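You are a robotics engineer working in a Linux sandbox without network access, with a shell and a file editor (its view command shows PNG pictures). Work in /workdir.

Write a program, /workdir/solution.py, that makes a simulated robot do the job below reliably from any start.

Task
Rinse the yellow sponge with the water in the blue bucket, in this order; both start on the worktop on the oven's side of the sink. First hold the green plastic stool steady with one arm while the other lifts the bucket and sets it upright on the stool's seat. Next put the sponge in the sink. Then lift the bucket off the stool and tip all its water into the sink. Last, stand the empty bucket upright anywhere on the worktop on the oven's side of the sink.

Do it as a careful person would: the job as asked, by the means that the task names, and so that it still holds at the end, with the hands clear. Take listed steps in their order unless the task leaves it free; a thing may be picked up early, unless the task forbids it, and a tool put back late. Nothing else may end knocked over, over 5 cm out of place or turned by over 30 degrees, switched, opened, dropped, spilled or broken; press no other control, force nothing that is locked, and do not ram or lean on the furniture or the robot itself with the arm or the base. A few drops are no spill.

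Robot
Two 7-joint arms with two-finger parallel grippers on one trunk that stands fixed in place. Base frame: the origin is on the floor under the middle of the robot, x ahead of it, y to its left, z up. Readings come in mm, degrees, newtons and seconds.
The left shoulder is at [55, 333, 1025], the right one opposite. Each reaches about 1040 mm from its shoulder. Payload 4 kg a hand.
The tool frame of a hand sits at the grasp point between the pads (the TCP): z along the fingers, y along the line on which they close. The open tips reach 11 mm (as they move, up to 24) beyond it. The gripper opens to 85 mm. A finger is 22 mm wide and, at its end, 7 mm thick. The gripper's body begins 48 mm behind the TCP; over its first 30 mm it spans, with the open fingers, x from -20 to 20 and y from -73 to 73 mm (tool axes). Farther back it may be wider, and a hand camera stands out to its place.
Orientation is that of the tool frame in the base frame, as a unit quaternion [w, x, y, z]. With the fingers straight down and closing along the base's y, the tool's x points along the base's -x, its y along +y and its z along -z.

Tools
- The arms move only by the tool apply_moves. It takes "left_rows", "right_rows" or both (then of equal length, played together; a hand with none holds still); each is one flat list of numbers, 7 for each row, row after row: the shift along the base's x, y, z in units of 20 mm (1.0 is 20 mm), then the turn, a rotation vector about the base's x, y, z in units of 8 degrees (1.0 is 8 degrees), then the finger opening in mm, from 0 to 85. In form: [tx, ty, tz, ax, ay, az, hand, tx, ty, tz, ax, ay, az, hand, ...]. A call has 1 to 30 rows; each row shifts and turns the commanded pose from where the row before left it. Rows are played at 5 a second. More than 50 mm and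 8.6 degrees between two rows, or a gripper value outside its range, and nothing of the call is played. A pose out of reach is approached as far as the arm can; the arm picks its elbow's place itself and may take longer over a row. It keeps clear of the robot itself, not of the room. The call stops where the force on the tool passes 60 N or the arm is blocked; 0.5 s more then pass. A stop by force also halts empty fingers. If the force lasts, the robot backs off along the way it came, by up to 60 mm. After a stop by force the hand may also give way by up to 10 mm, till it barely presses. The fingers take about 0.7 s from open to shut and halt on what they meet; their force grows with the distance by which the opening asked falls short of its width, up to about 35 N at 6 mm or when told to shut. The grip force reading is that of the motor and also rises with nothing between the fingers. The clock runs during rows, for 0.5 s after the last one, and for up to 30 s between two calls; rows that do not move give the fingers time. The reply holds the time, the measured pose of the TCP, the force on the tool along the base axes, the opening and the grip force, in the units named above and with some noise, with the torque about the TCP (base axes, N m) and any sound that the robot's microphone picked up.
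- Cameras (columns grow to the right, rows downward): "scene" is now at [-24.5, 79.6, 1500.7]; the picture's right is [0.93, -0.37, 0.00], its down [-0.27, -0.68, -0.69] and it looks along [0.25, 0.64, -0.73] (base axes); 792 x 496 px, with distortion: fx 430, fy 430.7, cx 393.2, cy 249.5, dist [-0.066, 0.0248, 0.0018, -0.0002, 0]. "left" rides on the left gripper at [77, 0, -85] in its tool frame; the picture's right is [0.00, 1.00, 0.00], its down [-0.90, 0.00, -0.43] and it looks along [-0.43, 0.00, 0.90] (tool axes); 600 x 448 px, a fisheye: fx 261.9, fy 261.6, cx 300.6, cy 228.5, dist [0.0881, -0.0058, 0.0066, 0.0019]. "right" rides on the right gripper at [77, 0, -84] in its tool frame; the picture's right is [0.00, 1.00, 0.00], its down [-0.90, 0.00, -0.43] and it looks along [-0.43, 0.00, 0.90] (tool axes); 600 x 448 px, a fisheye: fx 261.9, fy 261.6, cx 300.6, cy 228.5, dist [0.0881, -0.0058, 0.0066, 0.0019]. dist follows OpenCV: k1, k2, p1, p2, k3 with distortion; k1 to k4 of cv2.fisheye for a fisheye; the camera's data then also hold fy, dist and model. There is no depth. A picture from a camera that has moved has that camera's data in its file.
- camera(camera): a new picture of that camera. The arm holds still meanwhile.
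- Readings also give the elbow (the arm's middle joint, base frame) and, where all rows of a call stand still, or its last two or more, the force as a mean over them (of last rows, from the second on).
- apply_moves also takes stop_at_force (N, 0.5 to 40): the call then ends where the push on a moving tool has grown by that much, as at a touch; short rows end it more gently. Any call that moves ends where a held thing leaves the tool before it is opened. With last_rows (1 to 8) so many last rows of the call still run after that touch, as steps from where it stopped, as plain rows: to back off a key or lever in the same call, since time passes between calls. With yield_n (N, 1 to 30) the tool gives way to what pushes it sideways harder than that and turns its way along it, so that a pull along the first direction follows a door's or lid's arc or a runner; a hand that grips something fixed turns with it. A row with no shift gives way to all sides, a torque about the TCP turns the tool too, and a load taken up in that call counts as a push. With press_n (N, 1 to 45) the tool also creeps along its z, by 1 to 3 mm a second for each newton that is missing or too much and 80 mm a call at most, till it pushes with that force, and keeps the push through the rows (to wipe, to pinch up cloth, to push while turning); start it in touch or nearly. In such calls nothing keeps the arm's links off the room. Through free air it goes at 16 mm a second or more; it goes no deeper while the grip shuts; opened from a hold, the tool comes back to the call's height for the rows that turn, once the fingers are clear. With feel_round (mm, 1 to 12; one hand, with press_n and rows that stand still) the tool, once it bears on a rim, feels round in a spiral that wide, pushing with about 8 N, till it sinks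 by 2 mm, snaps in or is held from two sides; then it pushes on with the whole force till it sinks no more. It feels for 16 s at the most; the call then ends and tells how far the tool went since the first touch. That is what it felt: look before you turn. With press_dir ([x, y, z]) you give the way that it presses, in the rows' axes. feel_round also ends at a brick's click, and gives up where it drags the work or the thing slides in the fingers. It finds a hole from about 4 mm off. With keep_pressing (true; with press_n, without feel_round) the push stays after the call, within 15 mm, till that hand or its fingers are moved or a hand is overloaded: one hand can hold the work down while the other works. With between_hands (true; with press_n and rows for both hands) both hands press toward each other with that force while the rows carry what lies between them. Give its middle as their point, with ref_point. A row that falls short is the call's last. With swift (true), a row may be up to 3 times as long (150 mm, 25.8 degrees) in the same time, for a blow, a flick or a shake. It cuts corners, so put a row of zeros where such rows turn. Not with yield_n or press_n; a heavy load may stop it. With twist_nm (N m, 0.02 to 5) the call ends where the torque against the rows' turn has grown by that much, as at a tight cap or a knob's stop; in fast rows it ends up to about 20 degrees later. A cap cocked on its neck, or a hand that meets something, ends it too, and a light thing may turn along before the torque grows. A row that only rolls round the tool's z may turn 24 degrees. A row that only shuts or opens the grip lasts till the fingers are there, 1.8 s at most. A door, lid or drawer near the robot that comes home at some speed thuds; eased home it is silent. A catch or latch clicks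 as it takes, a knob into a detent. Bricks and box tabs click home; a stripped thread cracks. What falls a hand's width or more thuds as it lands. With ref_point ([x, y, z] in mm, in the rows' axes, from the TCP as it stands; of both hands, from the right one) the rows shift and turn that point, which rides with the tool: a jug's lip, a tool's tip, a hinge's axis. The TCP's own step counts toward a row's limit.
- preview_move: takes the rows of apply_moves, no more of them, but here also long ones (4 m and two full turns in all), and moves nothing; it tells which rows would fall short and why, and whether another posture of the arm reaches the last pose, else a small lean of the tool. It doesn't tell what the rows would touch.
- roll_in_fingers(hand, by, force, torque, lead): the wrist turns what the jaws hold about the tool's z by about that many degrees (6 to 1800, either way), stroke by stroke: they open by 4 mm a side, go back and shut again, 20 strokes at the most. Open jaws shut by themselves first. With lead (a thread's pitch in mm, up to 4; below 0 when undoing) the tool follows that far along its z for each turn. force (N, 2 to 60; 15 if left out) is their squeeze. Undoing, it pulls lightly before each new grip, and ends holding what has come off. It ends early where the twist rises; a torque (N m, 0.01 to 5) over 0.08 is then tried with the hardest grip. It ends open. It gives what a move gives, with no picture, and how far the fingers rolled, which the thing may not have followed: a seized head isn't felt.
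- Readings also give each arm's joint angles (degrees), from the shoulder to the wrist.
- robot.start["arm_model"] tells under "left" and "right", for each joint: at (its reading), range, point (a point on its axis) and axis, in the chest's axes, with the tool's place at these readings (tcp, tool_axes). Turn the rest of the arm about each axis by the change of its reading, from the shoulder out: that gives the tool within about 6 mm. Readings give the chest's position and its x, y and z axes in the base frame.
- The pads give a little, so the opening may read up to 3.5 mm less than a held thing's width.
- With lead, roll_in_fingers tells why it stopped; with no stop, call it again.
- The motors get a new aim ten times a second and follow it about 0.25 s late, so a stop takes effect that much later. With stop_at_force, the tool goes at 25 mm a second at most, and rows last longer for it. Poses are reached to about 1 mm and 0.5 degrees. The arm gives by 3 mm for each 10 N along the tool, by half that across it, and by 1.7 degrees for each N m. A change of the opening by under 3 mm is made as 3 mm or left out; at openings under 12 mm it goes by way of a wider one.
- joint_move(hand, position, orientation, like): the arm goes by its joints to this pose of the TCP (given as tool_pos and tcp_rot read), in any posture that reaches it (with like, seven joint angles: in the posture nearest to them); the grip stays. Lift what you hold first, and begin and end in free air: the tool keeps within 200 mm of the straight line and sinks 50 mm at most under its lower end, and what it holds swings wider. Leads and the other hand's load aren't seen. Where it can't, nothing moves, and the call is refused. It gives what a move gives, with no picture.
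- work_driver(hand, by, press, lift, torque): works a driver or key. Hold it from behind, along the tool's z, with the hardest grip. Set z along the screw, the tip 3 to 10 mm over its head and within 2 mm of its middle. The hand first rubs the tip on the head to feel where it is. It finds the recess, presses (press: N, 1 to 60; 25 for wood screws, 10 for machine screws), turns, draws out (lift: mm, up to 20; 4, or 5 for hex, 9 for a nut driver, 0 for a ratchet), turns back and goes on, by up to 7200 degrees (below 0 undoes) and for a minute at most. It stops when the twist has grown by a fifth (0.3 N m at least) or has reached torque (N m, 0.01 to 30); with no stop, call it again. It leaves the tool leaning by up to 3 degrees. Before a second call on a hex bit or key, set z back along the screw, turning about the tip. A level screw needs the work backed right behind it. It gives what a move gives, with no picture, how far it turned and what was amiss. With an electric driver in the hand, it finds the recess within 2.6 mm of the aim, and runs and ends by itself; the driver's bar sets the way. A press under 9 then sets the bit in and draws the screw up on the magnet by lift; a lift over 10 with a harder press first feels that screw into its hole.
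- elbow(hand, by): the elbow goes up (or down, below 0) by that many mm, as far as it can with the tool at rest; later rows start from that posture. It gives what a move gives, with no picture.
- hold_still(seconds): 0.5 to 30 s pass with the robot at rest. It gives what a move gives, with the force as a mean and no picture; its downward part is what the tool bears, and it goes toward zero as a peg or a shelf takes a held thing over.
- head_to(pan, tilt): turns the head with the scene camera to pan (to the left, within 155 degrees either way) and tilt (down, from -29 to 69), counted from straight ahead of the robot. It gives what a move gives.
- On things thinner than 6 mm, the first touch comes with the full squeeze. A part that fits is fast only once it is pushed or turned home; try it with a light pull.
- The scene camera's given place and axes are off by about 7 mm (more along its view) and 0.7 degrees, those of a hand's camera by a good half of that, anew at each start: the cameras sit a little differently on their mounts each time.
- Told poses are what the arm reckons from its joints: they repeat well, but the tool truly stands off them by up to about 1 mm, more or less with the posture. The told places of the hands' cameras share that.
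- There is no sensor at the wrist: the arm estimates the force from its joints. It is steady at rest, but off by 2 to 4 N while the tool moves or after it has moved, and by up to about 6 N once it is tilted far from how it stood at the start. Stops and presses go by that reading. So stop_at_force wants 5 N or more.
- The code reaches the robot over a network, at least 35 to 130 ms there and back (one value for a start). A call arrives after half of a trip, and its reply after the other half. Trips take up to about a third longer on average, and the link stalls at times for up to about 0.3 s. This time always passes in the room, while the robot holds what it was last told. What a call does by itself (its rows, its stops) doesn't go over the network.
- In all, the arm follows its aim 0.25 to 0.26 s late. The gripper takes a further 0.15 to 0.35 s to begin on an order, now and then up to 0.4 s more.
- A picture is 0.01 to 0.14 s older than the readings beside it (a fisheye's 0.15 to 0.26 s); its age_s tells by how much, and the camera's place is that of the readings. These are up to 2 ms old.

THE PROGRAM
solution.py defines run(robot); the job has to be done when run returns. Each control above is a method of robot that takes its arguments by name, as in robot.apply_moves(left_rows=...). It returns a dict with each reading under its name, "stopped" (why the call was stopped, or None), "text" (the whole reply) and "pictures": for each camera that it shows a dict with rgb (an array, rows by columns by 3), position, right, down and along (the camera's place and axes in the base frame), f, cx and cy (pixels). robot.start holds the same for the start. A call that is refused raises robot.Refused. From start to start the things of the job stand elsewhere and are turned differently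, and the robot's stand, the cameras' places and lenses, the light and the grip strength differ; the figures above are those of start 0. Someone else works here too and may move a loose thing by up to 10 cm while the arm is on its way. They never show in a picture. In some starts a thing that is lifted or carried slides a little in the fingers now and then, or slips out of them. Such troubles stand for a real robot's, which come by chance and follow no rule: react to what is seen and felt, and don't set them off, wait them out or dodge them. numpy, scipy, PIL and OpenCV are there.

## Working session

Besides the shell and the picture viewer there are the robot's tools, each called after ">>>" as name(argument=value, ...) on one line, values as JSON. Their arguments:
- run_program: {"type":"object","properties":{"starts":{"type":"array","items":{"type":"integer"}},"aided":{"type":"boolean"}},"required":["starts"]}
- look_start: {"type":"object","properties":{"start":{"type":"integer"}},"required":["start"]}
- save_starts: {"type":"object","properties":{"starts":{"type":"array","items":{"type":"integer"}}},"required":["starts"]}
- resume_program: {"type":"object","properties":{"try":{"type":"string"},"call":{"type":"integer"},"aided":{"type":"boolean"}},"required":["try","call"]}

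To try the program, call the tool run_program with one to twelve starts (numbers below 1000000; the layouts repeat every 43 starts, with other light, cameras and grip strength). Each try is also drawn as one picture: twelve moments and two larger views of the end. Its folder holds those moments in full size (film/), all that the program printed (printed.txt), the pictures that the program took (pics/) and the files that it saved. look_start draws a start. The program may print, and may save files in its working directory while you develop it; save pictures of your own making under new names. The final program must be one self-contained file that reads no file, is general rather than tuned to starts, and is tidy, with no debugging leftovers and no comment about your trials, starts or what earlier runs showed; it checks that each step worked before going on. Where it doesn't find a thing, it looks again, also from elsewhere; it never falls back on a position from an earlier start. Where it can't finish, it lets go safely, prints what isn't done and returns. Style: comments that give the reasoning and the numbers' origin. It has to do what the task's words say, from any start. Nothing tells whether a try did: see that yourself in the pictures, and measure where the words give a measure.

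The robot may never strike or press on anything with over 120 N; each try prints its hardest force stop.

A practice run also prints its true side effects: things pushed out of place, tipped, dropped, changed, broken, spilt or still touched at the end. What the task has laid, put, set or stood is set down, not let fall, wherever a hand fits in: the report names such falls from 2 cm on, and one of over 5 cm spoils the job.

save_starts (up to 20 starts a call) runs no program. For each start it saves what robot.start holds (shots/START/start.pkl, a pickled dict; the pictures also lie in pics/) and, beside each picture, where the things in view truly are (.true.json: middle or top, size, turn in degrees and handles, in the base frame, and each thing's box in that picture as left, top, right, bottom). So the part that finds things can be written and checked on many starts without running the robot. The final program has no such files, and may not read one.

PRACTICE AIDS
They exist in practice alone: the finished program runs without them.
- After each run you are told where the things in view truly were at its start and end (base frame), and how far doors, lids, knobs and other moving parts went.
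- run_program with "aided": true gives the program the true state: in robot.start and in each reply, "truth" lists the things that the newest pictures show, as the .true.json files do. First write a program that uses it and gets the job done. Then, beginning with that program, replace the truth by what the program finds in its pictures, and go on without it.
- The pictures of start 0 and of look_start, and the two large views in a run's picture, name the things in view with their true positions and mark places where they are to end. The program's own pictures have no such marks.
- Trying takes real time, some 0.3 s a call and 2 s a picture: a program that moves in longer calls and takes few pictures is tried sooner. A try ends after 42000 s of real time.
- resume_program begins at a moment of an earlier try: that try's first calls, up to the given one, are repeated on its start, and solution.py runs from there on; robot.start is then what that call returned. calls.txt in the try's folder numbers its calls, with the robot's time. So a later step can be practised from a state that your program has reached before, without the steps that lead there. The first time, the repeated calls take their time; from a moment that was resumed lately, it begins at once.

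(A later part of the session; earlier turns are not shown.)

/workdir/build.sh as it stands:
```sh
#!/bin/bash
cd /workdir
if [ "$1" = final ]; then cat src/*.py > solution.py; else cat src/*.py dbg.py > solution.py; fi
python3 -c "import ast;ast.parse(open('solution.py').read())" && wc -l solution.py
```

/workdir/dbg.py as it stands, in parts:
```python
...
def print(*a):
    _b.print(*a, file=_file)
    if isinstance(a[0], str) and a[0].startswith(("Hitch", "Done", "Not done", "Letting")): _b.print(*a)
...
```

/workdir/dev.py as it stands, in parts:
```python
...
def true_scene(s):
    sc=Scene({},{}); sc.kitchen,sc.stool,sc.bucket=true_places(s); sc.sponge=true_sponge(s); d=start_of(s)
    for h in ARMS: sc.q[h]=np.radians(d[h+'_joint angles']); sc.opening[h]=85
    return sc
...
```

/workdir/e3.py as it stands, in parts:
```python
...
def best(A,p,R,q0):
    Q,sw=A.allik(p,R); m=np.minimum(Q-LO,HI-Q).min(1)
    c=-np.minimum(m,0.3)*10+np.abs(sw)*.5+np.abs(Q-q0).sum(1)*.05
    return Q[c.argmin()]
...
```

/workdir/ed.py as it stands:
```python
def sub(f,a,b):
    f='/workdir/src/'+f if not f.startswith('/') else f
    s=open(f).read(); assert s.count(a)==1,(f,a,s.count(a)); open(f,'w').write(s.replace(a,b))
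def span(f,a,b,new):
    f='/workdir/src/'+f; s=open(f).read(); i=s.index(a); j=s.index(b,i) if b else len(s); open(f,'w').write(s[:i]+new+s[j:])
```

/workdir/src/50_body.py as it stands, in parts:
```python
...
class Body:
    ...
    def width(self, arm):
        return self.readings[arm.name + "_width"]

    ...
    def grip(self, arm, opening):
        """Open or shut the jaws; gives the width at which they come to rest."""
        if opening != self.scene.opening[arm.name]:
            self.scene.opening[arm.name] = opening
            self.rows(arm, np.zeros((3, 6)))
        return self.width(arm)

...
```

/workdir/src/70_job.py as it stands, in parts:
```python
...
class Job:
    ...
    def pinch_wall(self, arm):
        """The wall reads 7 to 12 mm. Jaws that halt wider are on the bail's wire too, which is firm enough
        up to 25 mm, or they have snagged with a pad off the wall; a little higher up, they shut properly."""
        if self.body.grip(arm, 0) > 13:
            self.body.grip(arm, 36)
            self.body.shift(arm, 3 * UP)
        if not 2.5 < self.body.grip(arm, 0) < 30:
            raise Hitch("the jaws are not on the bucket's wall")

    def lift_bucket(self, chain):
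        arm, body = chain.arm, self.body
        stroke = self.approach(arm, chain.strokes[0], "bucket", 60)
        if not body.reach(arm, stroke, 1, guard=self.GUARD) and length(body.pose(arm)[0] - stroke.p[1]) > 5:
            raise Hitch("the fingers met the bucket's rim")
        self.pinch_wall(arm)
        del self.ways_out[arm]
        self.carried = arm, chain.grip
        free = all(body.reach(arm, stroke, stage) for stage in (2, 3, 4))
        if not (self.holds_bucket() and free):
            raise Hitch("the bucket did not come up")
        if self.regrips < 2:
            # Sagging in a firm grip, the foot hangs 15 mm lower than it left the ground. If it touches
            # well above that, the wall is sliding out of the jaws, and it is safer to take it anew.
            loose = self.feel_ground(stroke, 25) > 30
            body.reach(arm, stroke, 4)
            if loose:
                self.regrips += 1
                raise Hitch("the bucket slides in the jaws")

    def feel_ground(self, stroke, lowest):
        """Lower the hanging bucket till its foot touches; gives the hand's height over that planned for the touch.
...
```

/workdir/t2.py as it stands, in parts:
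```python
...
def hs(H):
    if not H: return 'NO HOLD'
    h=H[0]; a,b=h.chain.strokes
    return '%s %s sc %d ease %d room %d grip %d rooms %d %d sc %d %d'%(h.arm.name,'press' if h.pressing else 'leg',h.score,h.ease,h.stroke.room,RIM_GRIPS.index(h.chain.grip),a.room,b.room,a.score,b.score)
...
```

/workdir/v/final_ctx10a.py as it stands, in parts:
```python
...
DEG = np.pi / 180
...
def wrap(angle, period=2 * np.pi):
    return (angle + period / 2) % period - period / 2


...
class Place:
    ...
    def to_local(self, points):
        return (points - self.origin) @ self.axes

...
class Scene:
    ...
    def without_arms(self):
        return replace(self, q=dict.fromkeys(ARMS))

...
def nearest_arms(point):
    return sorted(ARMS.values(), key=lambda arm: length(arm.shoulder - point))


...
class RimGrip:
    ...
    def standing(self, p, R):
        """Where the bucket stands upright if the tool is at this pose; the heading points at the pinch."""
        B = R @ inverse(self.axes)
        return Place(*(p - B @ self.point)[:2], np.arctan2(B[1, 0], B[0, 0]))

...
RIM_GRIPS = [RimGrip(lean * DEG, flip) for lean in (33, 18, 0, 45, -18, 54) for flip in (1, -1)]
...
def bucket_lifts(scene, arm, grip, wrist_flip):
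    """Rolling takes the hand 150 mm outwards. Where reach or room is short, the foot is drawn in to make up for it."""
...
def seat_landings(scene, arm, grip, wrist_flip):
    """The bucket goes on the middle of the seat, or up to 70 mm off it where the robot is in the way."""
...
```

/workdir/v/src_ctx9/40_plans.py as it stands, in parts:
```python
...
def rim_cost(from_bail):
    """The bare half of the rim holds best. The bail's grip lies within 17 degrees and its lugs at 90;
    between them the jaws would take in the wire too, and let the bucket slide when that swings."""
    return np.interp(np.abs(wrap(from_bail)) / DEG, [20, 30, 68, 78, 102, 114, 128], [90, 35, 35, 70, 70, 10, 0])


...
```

```bash
cd /workdir && sed -n 300,380p src/40_plans.py; cat t2.py; cat src/30_search.py | sed -n 1,90p
```

```text
                    return best_first(holds)
    return best_first(holds)


def either_arm(scene, point, search, enough=15):
    """The options of the arm nearer to the point, and of the other too if those are poor."""
    options = []
    for arm in nearest_arms(point):
        options = best_first(options + search(scene.with_arm(other_arm(arm), None), arm))
        if options and options[0].score > enough:
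            break
    return options


def pour_chains(scene, onto=None):
    """Ways to lift the bucket, pour it and stand it on the worktop, best first."""
    families = [bucket_lifts, lambda *args: pours(*args, onto), worktop_landings]
    return either_arm(scene, (scene.bucket.origin + scene.kitchen.origin) / 2,
                      lambda alone, arm: find_chains(alone, arm, RIM_GRIPS, families, [-1, 0, -1], good=22))


# --- Making a cramped start workable -----------------------------------------
Move = namedtuple("Move", "score arm stroke")
STOOL_OUTLINE = np.concatenate([apply(rot_z(k * np.pi / 2), vec(1, np.linspace(-1, 1, 7), 0)) * leg_half_width(z)
                                + z * UP for k in range(4) for z in (20, 420)])


def stool_draws(scene, place):
    return either_arm(scene, scene.stool.origin, lambda alone, arm: [
        Move(stroke.score, arm, stroke) for stroke in leg_grips(alone, arm, place)])


def roomier_stool_places(scene):
    """Places at which one arm reaches the stool and the other can set the bucket on it: the best two of each
    ring round its present place, from the inside out."""
    alone = scene.without_arms()
    grips = [(arm, grip, flip) for arm in ARMS.values() for grip in RIM_GRIPS for flip in (1, -1)
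             if any(lift.score > 10 for lift in bucket_lifts(alone, arm, grip, flip))]
    fixed = [alone.solids(ARMS["left"])[name] for name in ("robot", "counter", "kitchen")]

    def ease(place, carrier):
        there, landing = replace(alone, stool=place), 0
        press = max((s.score for s in seat_presses(there, other_arm(carrier))), default=0)
        for arm, grip, flip in grips:
            if arm is carrier and 10 < press and landing < min(press, 25):
                landing = max([landing] + [s.score for s in seat_landings(there, arm, grip, flip)])
        return min(press, landing)

    for radius in (90, 140, 190, 240):
        # It may stand right against the cupboards now, but has to draw clear of everything.
        places = [Place(*(scene.stool.origin + shift)[:2], scene.stool.yaw) for shift in ring(radius, 0, radius // 4)
                  if all(solid.distance(scene.stool.to_base(STOOL_OUTLINE) + share * shift).min() > 18 * share
                         for solid in fixed for share in (0.3, 0.6, 1))]
        eases = [max((ease(place, arm) for arm in {row[0] for row in grips}), default=0) for place in places]
        yield from (places[k] for k in np.argsort(eases)[:-3:-1] if eases[k] > 12)


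def easing_draws(scene):
    """Draws of the stool after which it can be held and reached with ease."""
    for place in islice(roomier_stool_places(scene), 6):
        for draw in stool_draws(scene, place)[:1]:
            if draw.score > 10 and any(hold.ease > 10 for hold in stool_holds(replace(scene, stool=place))[:1]):
                yield draw


def bucket_relays(scene):
    """Ways to stand the bucket nearer to the farther arm, each with its routes."""
    arm, taker = nearest_arms(scene.bucket.origin)
    families = [bucket_lifts, lambda *args: worktop_landings(*args, taker.shoulder)]
    return routed(scene, find_chains(scene.without_arms(), arm, RIM_GRIPS, families, [-1, -1]), alone=True)


# --- The sponge --------------------------------------------------------------
TOOL_DOWN = np.diag([-1.0, 1.0, -1.0])


class SpongeGrip:
    """A grip across the sponge's width, the hand leaning towards one of its ends.

    inset: how far from the middle, towards that end, the fingers take it. The lowest edge of
    the fingertips, which reach 21 mm past the TCP and are 22 mm wide, comes 27 mm under its top.
from dev import *
import sys
def hs(H):
    if not H: return 'NO HOLD'
    h=H[0]; a,b=h.chain.strokes
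    return '%s %s sc %d ease %d room %d grip %d rooms %d %d sc %d %d'%(h.arm.name,'press' if h.pressing else 'leg',h.score,h.ease,h.stroke.room,RIM_GRIPS.index(h.chain.grip),a.room,b.room,a.score,b.score)
for s in map(int,sys.argv[1:]):
    sc=true_scene(s); sc.bare_from=min(-610,sc.kitchen.to_local(sc.bucket.origin)[0]-140); t=time.time(); H=stool_holds(sc); print(s,fam(s),hs(H),'%.0fs'%(time.time()-t),flush=True)
    for k in range(2):
        if H and H[0].ease>0: break
        d=next(easing_draws(sc),None)
        if d:
            m=d.stroke.p[3]-d.stroke.p[2]; home=sc.stool; sc.stool=Place(*(home.origin+m)[:2],home.yaw); H=stool_holds(sc); B=stool_draws(sc,home)
            print('   shift',m[:2],d.arm.name,round(d.score),B and round(B[0].score),hs(H),'%.0fs'%(time.time()-t),flush=True)
        elif not H:
            c,r=next(bucket_relays(sc)); a,b=(c.grip.standing(k.p[1],k.R[1]) for k in c.strokes); sc.bucket=Place(*b.origin[:2],sc.bucket.yaw+b.yaw-a.yaw); H=stool_holds(sc)
            print('   relay',sc.kitchen.to_local(b.origin)[:2],round(c.score),hs(H),'%.0fs'%(time.time()-t),flush=True)
        else: break
    if not H: continue
    c=H[0].chain; a,b=c.strokes; g=c.grip; t=time.time()
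    P=g.standing(b.p[1],b.R[1]); P=Place(*P.origin[:2],sc.bucket.yaw+P.yaw-g.standing(a.p[1],a.R[1]).yaw)
    sc.bucket,sc.bucket_z=P,SEAT_Z; aim=sc.kitchen.origin
    for c,r in routed(sc,pour_chains(replace(sc,sponge=None)),alone=True):
        aim=stream_point(c.grip,c.strokes[1]); print('   pour',c.arm.name,'%d grip %d'%(c.score,RIM_GRIPS.index(c.grip)),[round(k.room) for k in c.strokes],[round(k.score) for k in c.strokes],'%.0fs'%(time.time()-t),sc.kitchen.to_local(aim)[:2],end=' | '); break
    else: print('   NO POUR',end=' | ')
    if sc.sponge:
        sc.bare_from=min(sc.bare_from,sc.kitchen.to_local(sc.sponge.origin)[0]-87)
        t=time.time()
        for k in range(3):
            C=sponge_chains(sc,aim)
            if C: c=C[0]; print(c.arm.name,'sponge %d'%c.score,[round(k.room) for k in c.strokes],'miss %d'%length((c.strokes[1].p[-1]-aim)[:2]),end=' ')
            if C and C[0].score>5: break
            D=sponge_drags(sc)
            if not D: print('NO DRAG'); break
            d=D[0].stroke; m=d.p[2]-d.p[1]; print('DRAG',D[0].arm.name,round(d.room),round(d.score),m[:2],end=' '); sc.sponge=Place(*(sc.sponge.origin+m)[:2],sc.sponge.yaw)
        print('%.0fs'%(time.time()-t),end='')
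    print(flush=True)


# ----------------------------------------------------------------------------
# Searching: strokes (short runs of tool poses) and routes (ways between them).
# ----------------------------------------------------------------------------
PLENTY = 40.0       # mm of room that covers the errors of sight (15) and of the spheres (10) well
RANDOM = np.random.default_rng(0)
LEVERS = np.array([800, 800, 500, 550, 300, 350, 200.0])    # mm that the hand sweeps for a radian of each joint

Stroke = namedtuple("Stroke", "score room q p R")


def between(x, low, high):
    return low + (high - low) * x


def either(x):
    return np.where(x < 0.5, -1.0, 1.0)


def sweep(a, b):
    """About how far the arm moves between two postures, in mm."""
    return length((a - b) * LEVERS)


def find_strokes(shape, dims, movers, wrist_flip=None, samples=1500, rounds=3, plenty=PLENTY):
    """The best unlike strokes of a family, best first, by a shrinking random search.

    shape maps rows of dims numbers in 0..1 to (positions, axes, cost), with a pose for each
    mover. Four more numbers choose the posture. The score is the room, up to plenty, less the cost.
    """
    arm = movers[0].arm

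    def evaluate(x, floor):
        p, R, cost = shape(x[:, :dims])
        swivel = between(x[:, -4:-3], -2.2, 2.2) + between(x[:, -3:-2], -0.3, 0.3) * np.linspace(0, 1, len(movers))
        flip = either(x[:, -1:]) if wrist_flip is None else wrist_flip
        q = arm.solve(p, R, swivel, either(x[:, -2:-1]), flip)
        # Reach to spare leaves room for corrections; a jump between poses betrays a singularity.
        spare = UPPER_ARM + FOREARM - length(p - HAND * R[..., 2] - arm.shoulder).max(1)
        jump = np.abs(np.diff(q, axis=1)).max((1, 2), initial=0)
        room = np.minimum(joint_room(q).min(1), 50 * DEG - jump) * Mover.MM_PER_RADIAN
        room = np.minimum(np.minimum(room, 3 * spare), plenty)
        cost = cost + 2 * np.abs(swivel[:, 0]) + 3 * np.abs(swivel[:, -1] - swivel[:, 0])
        alive = np.argsort(cost - room)[:len(x) // 3]
        for k, mover in enumerate(movers):
            alive = alive[(room - cost)[alive] > floor]
            room[alive] = np.minimum(room[alive], mover.room(q[alive, k]))
        return [a[alive] for a in (x, room - cost, room, q, p, R)]

    pool = evaluate(RANDOM.random((samples, dims + 4)), -150)
    for k in range(rounds + 1):
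        best = unlike(pool[3][:, 0], pool[1], 12)
        pool = [a[best] for a in pool]
        if k == rounds or not best or pool[1][0] < -120 * 0.6 ** k:
            break
        parents = pool[0][RANDOM.integers(len(best), size=samples // 4)]
        x = np.clip(parents + RANDOM.normal(size=parents.shape) * max(0.05 * 0.6 ** k, 0.004), 0, 1)
        pool = [np.concatenate(pair) for pair in zip(pool, evaluate(x, pool[1][-1] - 1))]
    return [Stroke(*row) for row in zip(*pool[1:]) if row[1] > 0]


def unlike(postures, scores, count):
    """Indices of the best postures that lie well apart."""
    left, chosen = np.argsort(-scores), []
    while len(left) and len(chosen) < count:
        chosen.append(left[0])
        left = left[sweep(postures[left], postures[left[0]]) > 300]
    return chosen


class Router:
    """Ways in joint space between two postures: two random trees, then short cuts."""
    STEP, GRAIN = 260.0, 22.0       # mm of sweep: a tree's edge, and the spacing of the checks

    def __init__(self, mover, start, goal, need):
        self.mover, self.ends, self.need = mover, np.array([start, goal]), need
        self.end_rooms = mover.rooms(self.ends)

    def passes(self, q):
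        """Close to a cramped end, less room will do."""
        eased = self.end_rooms - 3 + 0.04 * np.maximum(sweep(q[..., None, :], self.ends) - 60, 0)[..., None]
        return (self.mover.rooms(q) >= np.minimum(self.need, eased.min(-2))).all(-1)

    def clear(self, a, b):
        steps = int(np.max(sweep(a, b)) / self.GRAIN) + 2
        return self.passes(np.linspace(a, b, steps)[1:]).all(0)

    def find(self, rounds):
        if self.clear(*self.ends):
```

```bash
cd /workdir && export OMP_NUM_THREADS=1 && cat dev.py; cat > t40.py <<'EOF'
from dev import *
import sys
for s in map(int,sys.argv[1:]):
    sc=true_scene(s); sc.bare_from=min(-610,sc.kitchen.to_local(sc.bucket.origin)[0]-140); al=sc.without_arms()
    print(s,'bucket',sc.bucket.origin[:2],round(sc.bucket.yaw/DEG),'stool',sc.stool.origin[:2])
    for arm in nearest_arms(sc.bucket.origin)[:1]:
        for gi,g in enumerate(RIM_GRIPS):
            for f in (1,-1):
                L=bucket_lifts(al,arm,g,f)
                if not L: continue
                S=seat_landings(al,arm,g,f)
                print(' ',arm.name,gi,f,[(round(l.score),round(wrap(g.standing(l.p[1],l.R[1]).yaw-sc.bucket.yaw)/DEG)) for l in L[:4]],'land',[round(x.score) for x in S[:3]],flush=True)
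EOF
time python3 t40.py 21
```

```text
import glob,pickle,time,json
for f in sorted(glob.glob('/workdir/src/*.py')): exec(compile(open(f).read(),f,'exec'))
from geo import truth
np.set_printoptions(precision=0,suppress=True,linewidth=170)
def true_places(s):
    T=truth(s); s%=43
    if 'sink bowl inside' in T: k=T['sink bowl inside']; K=Place(*k['top'][:2],k['yaw']*DEG)
    else: K={7:Place(772,793,0),28:Place(893,-372,-np.pi/2)}[s]
    st=T['plastic stool']; b=T['bucket']
    return K,Place(*st['centre'][:2],st['yaw']*DEG),Place(*b['centre'][:2],(b['yaw']-90)*DEG)
FAM={s:'B' for s in (1,5,8,13,15,21,27,31,37)}|{s:'C' for s in (2,4,28,30,41)}|{29:'E'}|{s:'D' for s in (9,10,16,18,20,23,24,35,38,42)}
fam=lambda s:FAM.get(s%43,'A')
def true_sponge(s):
    t=truth(s).get('sponge')
    if not t: return None
    c=np.array(t['corners'])[:,:2]; e=[c[1]-c[0],c[2]-c[1]]; e=max(e,key=lambda v:v@v)
    return Place(*t['centre'][:2],np.arctan2(e[1],e[0]))
def start_of(s): return pickle.load(open(f'/workdir/shots/{s}/start.pkl','rb'))
def true_scene(s):
    sc=Scene({},{}); sc.kitchen,sc.stool,sc.bucket=true_places(s); sc.sponge=true_sponge(s); d=start_of(s)
    for h in ARMS: sc.q[h]=np.radians(d[h+'_joint angles']); sc.opening[h]=85
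    return sc
def why(m,q):
    c,r=m.spheres(q); p,R=m.arm.pose(q)
    out={'joint':(round(float(joint_room(q)*m.MM_PER_RADIAN)),int(np.minimum(q-Q_LOW,Q_HIGH-q).argmin())+1),'reach':(round(3*(735-float(length(p-HAND*R[:,2]-m.arm.shoulder)))),0)}
    for n,s in m.solids.items():
        g=s.distance(c)-r
        if n in m.near: g[HAND_PART]+=m.near[n]; g[FINGER_PART]=np.inf
        out[n]=(round(float(g.min())),int(g.argmin()))
    return 'room %d '%m.room(q)+' '.join('%s:%d@%d'%(k,*v) for k,v in sorted(out.items(),key=lambda kv:kv[1][0])[:3])
def load_pic(f):
    p=json.load(open(f[:-4]+'.json')); p['rgb']=cv2.imread(f)[:,:,::-1].copy(); return p
def run_view(f,spheres=None):
    p=load_pic(f); first=load_pic(f[:f.rindex('/')]+'/000'+f[f.rindex('_'):])
    return View(p,colour_cast(first['rgb']),np.array([[0,0,-5000.,1]]) if spheres is None else spheres)
def overlay(f,v,shape,base,B,col=(0,255,255),im=None):
    im=cv2.imread(f) if im is None else im
    px=np.moveaxis(np.mgrid[:v.size[1],:v.size[0]][::-1],0,-1).astype(float)
    o,r=apply(inverse(B),v.position-base),v.rays(px)@B; m=np.uint8(shape.gaps(o,r,shape.closest(o,r)).min(-1)<0)
    im[(m>0)&(cv2.erode(m,np.ones((3,3),np.uint8))==0)]=col; return im
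21 bucket [580. 631.] -182 stool [  6. 578.]
  left 0 1 [(38, 140), (38, 138), (36, 143), (36, 140)] land [-9, -9, -12]
  left 0 -1 [(38, 143), (36, 138), (34, 129), (32, 134)] land [-10]
  left 1 1 [(5, -59), (5, -36), (5, -37), (5, -46)] land [8, 8, 2]
  left 1 -1 [(4, -36), (4, -36), (4, -38), (3, -35)] land [10, 1, -1]
  left 2 1 [(-4, 115), (-4, 121), (-4, 122), (-5, 122)] land [-10, -10, -11]
  left 2 -1 [(-5, 114), (-5, 121), (-6, 120), (-9, 113)] land [-11]
  left 3 1 [(-18, -37), (-19, -36), (-21, -38), (-23, -40)] land [10, 8, 5]
  left 3 -1 [(-22, -39), (-25, -40), (-26, -39), (-38, -58)] land [18, 16, 10]
  left 6 1 [(39, 144), (39, 145), (39, 151), (38, 142)] land [-11, -23]
  left 6 -1 [(38, 156), (38, 142), (36, 143), (36, 142)] land [-12, -14, -15]
  left 7 1 [(5, -62), (5, -32), (5, -32), (5, -33)] land [-7, -8, -16]
  left 7 -1 [(5, -34), (5, -31), (4, -32), (4, -35)] land [-2, -11, -25]
  left 8 1 [(-26, -39), (-27, -41), (-38, -58), (-38, -58)] land [9, 8, 6]
  left 8 -1 [(-20, -37), (-21, -37), (-28, -41), (-30, -40)] land [11, 6, 6]
  left 9 1 [(-4, 122), (-5, 120), (-6, 122), (-6, 115)] land [-6]
  left 9 -1 [(-5, 121), (-5, 121), (-5, 114), (-6, 121)] land [-9, -14]
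  left 10 1 [(40, 150), (40, 163), (39, 152), (39, 147)] land [-13, -14]
  left 10 -1 [(40, 149), (40, 164), (39, 157), (39, 142)] land []
  left 11 1 [(4, -50), (4, -47), (4, -68), (4, -59)] land [14, -4]
  left 11 -1 [(4, -44), (4, -43), (4, -66), (4, -61)] land [8, 5, 2]
real	0m4.590s
user	0m4.404s
sys	0m0.128s
```

```bash
cd /workdir && export OMP_NUM_THREADS=1 && cp -r src v/src_ctx10 && python3 - <<'EOF'
from ed import *
sub('src/40_plans.py','[20, 30, 68, 78, 102, 114, 128], [90, 35, 35, 70, 70, 10, 0])','[20, 30, 68, 78, 102, 114, 128], [110, 65, 65, 90, 70, 10, 0])')
s=open('t2.py').read()
s=s.replace("def hs(H):","def fb(c): l=c.strokes[0]; return round(wrap(c.grip.standing(l.p[1],l.R[1]).yaw-sc.bucket.yaw)/DEG)\ndef hs(H):")
s=s.replace("a.room,b.room,a.score,b.score)","a.room,b.room,a.score,b.score)+' FB %d'%fb(h.chain)")
s=s.replace("print('   pour',c.arm.name,","print('   pour FB',fb(c),c.arm.name,")
s=s.replace("    if sc.sponge:\n","    if sc.sponge and 0:\n")
open('t41.py','w').write(s)
EOF
(timeout 560 python3 t41.py 21 21 7 18 20 31 > /tmp/a.txt &  timeout 560 python3 t41.py 21 32 37 38 42 > /tmp/b.txt; wait); cat /tmp/a.txt /tmp/b.txt
```

```text
Traceback (most recent call last):
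  File "<stdin>", line 2, in <module>
  File "/workdir/ed.py", line 3, in sub
    s=open(f).read(); assert s.count(a)==1,(f,a,s.count(a)); open(f,'w').write(s.replace(a,b))
      ~~~~^^^
FileNotFoundError: [Errno 2] No such file or directory: '/workdir/src/src/40_plans.py'
python3.13: can't open file '/workdir/t41.py': [Errno 2] No such file or directory
python3.13: can't open file '/workdir/t41.py': [Errno 2] No such file or directory
```

```bash
cd /workdir && export OMP_NUM_THREADS=1 && python3 - <<'EOF'
from ed import *
sub('40_plans.py','[20, 30, 68, 78, 102, 114, 128], [90, 35, 35, 70, 70, 10, 0])','[20, 30, 68, 78, 102, 114, 128], [110, 65, 65, 90, 70, 10, 0])')
s=open('t2.py').read()
s=s.replace("def hs(H):","def fb(c): l=c.strokes[0]; return round(wrap(c.grip.standing(l.p[1],l.R[1]).yaw-sc.bucket.yaw)/DEG)\ndef hs(H):")
s=s.replace("a.room,b.room,a.score,b.score)","a.room,b.room,a.score,b.score)+' FB %d'%fb(h.chain)")
s=s.replace("print('   pour',c.arm.name,","print('   pour FB',fb(c),c.arm.name,")
s=s.replace("    if sc.sponge:\n","    if sc.sponge and 0:\n")
open('t41.py','w').write(s)
EOF
(timeout 560 python3 t41.py 21 21 7 18 20 31 > /tmp/a.txt &  timeout 560 python3 t41.py 21 32 37 38 42 > /tmp/b.txt; wait); cat /tmp/a.txt /tmp/b.txt
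```

```text
21 B right press sc 20 ease -9 room 28 grip 0 rooms 40 8 sc 37 -9 FB 138 15s
   shift [-90.   0.] left 33 32 right press sc 33 ease 17 room 39 grip 0 rooms 40 35 sc 35 17 FB 140 59s
   pour FB 152 left 24 grip 0 [37, 40, 40] [36, 32, 40] 26s [  8. -96.] | 
21 B right press sc 21 ease -6 room 28 grip 0 rooms 40 7 sc 36 -6 FB 140 15s
   shift [-90.   0.] left 33 32 right press sc 30 ease 10 room 40 grip 0 rooms 40 25 sc 36 10 FB 143 66s
   pour FB 173 left 18 grip 0 [26, 40, 40] [25, 31, 40] 28s [ 45. -90.] | 
7 A right leg sc 67 ease 32 room 33 grip 0 rooms 40 40 sc 39 38 FB -136 1s
   pour FB -139 left 27 grip 0 [40, 40, 40] [39, 32, 39] 19s [-149.  -74.] | 
18 D right leg sc 65 ease 34 room 36 grip 1 rooms 40 40 sc 38 34 FB 137 2s
   pour FB -156 left 20 grip 0 [40, 36, 40] [35, 26, 39] 20s [-150.  -78.] | 
20 D right leg sc 67 ease 33 room 33 grip 0 rooms 40 40 sc 38 38 FB -133 5s
   pour FB -136 left 17 grip 0 [40, 28, 40] [39, 18, 39] 17s [-143.  -80.] | 
31 B right press sc 20 ease 7 room 11 grip 0 rooms 40 34 sc 37 27 FB -148 13s
   pour FB -132 left 26 grip 0 [34, 40, 40] [33, 32, 40] 27s [ 30. -90.] | 
21 B right press sc 20 ease -9 room 28 grip 0 rooms 40 8 sc 37 -9 FB 138 15s
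   shift [-90.   0.] left 33 32 right press sc 33 ease 17 room 39 grip 0 rooms 40 35 sc 35 17 FB 140 58s
   pour FB 152 left 24 grip 0 [37, 40, 40] [36, 32, 40] 27s [  8. -96.] | 
32 A right leg sc 61 ease 24 room 32 grip 1 rooms 40 40 sc 37 24 FB 159 6s
   pour FB -128 left 23 grip 0 [40, 40, 40] [28, 32, 38] 24s [-148.  -69.] | 
37 B right press sc 23 ease -5 room 34 grip 1 rooms 40 4 sc 39 -5 FB 179 14s
   shift [-86.  25.] left 33 33 right press sc 40 ease 33 room 36 grip 1 rooms 40 40 sc 37 33 FB 135 49s
   pour FB 129 left 26 grip 1 [40, 39, 40] [39, 33, 40] 5s [-103.  -46.] | 
38 D right leg sc 63 ease 27 room 36 grip 1 rooms 40 40 sc 27 38 FB 124 5s
   pour FB -129 left 18 grip 0 [40, 31, 40] [33, 20, 39] 22s [-127.  -87.] | 
42 D right leg sc 65 ease 33 room 34 grip 1 rooms 40 35 sc 39 33 FB 171 2s
   pour FB -124 left 8 grip 0 [36, 24, 40] [18, 13, 39] 19s [-138.  -78.] | 
```

```bash
cd /workdir && export OMP_NUM_THREADS=1 && python3 - <<'EOF'
from ed import *
sub('40_plans.py','''    """The bare half of the rim holds best. The bail's grip lies within 17 degrees and its lugs at 90;
    between them the jaws would take in the wire too, and let the bucket slide when that swings."""
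''','''    """Only the bare half of the rim holds well. The bail's grip lies within 17 degrees and its lugs at 90;
    between them the jaws would take in the wire too, and let the bucket slide when that swings out.
    So that half costs more than any room makes up for, and the stool is rather drawn aside."""
''')
sub('70_job.py','''        """The wall reads 7 to 12 mm. Jaws that halt wider are on the bail's wire too, which is firm enough
        up to 25 mm, or they have snagged with a pad off the wall; a little higher up, they shut properly."""
''','''        """The wall reads 7 to 12 mm. Jaws that halt wider are on the bail's wire too (20 to 25 mm),
        or they have snagged with a pad off the wall; a little higher up, they shut properly."""
''')
sub('70_job.py','''        self.carried = arm, chain.grip
        free = all(''','''        self.carried, pinched = (arm, chain.grip), body.width(arm)
        free = all(''')
sub('70_job.py','''            # well above that, the wall is sliding out of the jaws, and it is safer to take it anew.
            loose = self.feel_ground(stroke, 25) > 30
''','''            # well above that, or the jaws have closed far beyond the 3 mm by which they settle, the wall
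            # is sliding out of them, and it is safer to take it anew.
            loose = self.feel_ground(stroke, 25) > 30 or pinched - body.width(arm) > 7
''')
EOF
./build.sh final
(timeout 570 python3 t41.py 1 5 8 13 15 27 14 > /tmp/a.txt &  timeout 570 python3 t41.py 2 4 28 29 30 41 > /tmp/b.txt; wait); cat /tmp/a.txt /tmp/b.txt
```

```text
2215 solution.py
1 B right press sc 28 ease 7 room 40 grip 1 rooms 40 16 sc 38 7 FB 131 27s
   pour FB 131 left 12 grip 1 [17, 40, 40] [15, 34, 40] 27s [-111.  -41.] | 
5 B right press sc -22 ease -27 room 0 grip 1 rooms 40 2 sc -25 -27 FB -63 11s
   shift [-139.  -13.] left 35 34 right press sc 33 ease 18 room 40 grip 0 rooms 40 30 sc 30 18 FB 118 53s
   pour FB 132 left 24 grip 0 [32, 40, 40] [32, 32, 40] 5s [ 53. -91.] | 
8 B NO HOLD 6s
   shift [-113.  -82.] left 24 25 right press sc 32 ease 15 room 40 grip 1 rooms 40 31 sc 37 15 FB 153 48s
   pour FB 170 left 25 grip 1 [34, 40, 40] [34, 32, 40] 27s [-91. -65.] | 
13 B NO HOLD 4s
   shift [-59. -68.] left 32 34 right press sc 38 ease 24 room 28 grip 0 rooms 40 40 sc 38 28 FB -155 43s
   pour FB -142 left 24 grip 0 [40, 40, 40] [38, 31, 40] 30s [ 14. -95.] | 
15 B right press sc 19 ease 3 room 7 grip 0 rooms 40 40 sc 37 33 FB -128 9s
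   pour FB -129 left 24 grip 0 [40, 39, 40] [37, 30, 38] 3s [ 25. -89.] | 
27 B right press sc 0 ease -17 room 15 grip 1 rooms 15 10 sc -17 -14 FB 112 17s
   shift [-135.   37.] left 30 30 right press sc 38 ease 28 room 40 grip 0 rooms 40 40 sc 38 28 FB -130 65s
   pour FB 128 left 23 grip 1 [40, 40, 40] [29, 33, 40] 28s [-91. -69.] | 
14 A right leg sc 67 ease 25 room 26 grip 1 rooms 40 40 sc 39 38 FB 128 2s
   pour FB -165 left 27 grip 0 [40, 40, 40] [38, 32, 39] 20s [-155.  -72.] | 
2 C left press sc 38 ease 29 room 40 grip 1 rooms 40 40 sc 33 29 FB 146 17s
   pour FB 146 right 28 grip 1 [40, 40, 40] [39, 33, 39] 5s [ -96. -104.] | 
4 C left leg sc 50 ease -1 room 32 grip 1 rooms 40 17 sc 38 -1 FB 130 20s
   shift [  19. -139.] right 35 32 left press sc 37 ease 25 room 40 grip 1 rooms 40 28 sc 38 25 FB 128 89s
   pour FB 127 right 21 grip 1 [26, 40, 40] [23, 31, 40] 19s [-101. -103.] | 
28 C NO HOLD 3s
   relay [-494. -185.] 34 left leg sc 46 ease 6 room 25 grip 6 rooms 30 10 sc 15 6 FB -156 55s
   pour FB -128 right -2 grip 6 [9, 40, 40] [8, 29, 34] 21s [ 59. -88.] | 
29 E left leg sc 58 ease 30 room 32 grip 11 rooms 40 40 sc 38 38 FB -127 3s
   pour FB -129 right 30 grip 1 [40, 40, 40] [38, 34, 39] 5s [-101.  -56.] | 
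30 C NO HOLD 4s
   shift [-76. -49.] right 33 34 left press sc 27 ease 6 room 40 grip 0 rooms 40 28 sc 38 6 FB 166 51s
   pour FB 163 right 21 grip 0 [29, 36, 40] [27, 29, 40] 27s [ 44. -85.] | 
41 C left leg sc 34 ease -8 room 18 grip 3 rooms 40 6 sc 36 -8 FB 131 33s
   shift [  -6. -190.] right 31 31 left press sc 31 ease 26 room 40 grip 3 rooms 40 35 sc 38 26 FB 129 167s
   pour FB -129 right 21 grip 1 [35, 40, 40] [24, 33, 39] 20s [-109.  -81.] | 
```

```bash
cd /workdir && ./build.sh final && cp solution.py v/final_ctx11a.py && awk 'length>120' solution.py | wc -l; diff v/final_ctx10a.py solution.py
```

```text
2215 solution.py
0
817,819c817,820
<     """The bare half of the rim holds best. The bail's grip lies within 17 degrees and its lugs at 90;
<     between them the jaws would take in the wire too, and let the bucket slide when that swings."""
<     return np.interp(np.abs(wrap(from_bail)) / DEG, [20, 30, 68, 78, 102, 114, 128], [90, 35, 35, 70, 70, 10, 0])
---
>     """Only the bare half of the rim holds well. The bail's grip lies within 17 degrees and its lugs at 90;
>     between them the jaws would take in the wire too, and let the bucket slide when that swings out.
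>     So that half costs more than any room makes up for, and the stool is rather drawn aside."""
>     return np.interp(np.abs(wrap(from_bail)) / DEG, [20, 30, 68, 78, 102, 114, 128], [110, 65, 65, 90, 70, 10, 0])
1933,1934c1934,1935
<         """The wall reads 7 to 12 mm. Jaws that halt wider are on the bail's wire too, which is firm enough
<         up to 25 mm, or they have snagged with a pad off the wall; a little higher up, they shut properly."""
---
>         """The wall reads 7 to 12 mm. Jaws that halt wider are on the bail's wire too (20 to 25 mm),
>         or they have snagged with a pad off the wall; a little higher up, they shut properly."""
1948c1949
<         self.carried = arm, chain.grip
---
>         self.carried, pinched = (arm, chain.grip), body.width(arm)
1954,1955c1955,1957
<             # well above that, the wall is sliding out of the jaws, and it is safer to take it anew.
<             loose = self.feel_ground(stroke, 25) > 30
---
>             # well above that, or the jaws have closed far beyond the 3 mm by which they settle, the wall
>             # is sliding out of them, and it is safer to take it anew.
>             loose = self.feel_ground(stroke, 25) > 30 or pinched - body.width(arm) > 7
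```

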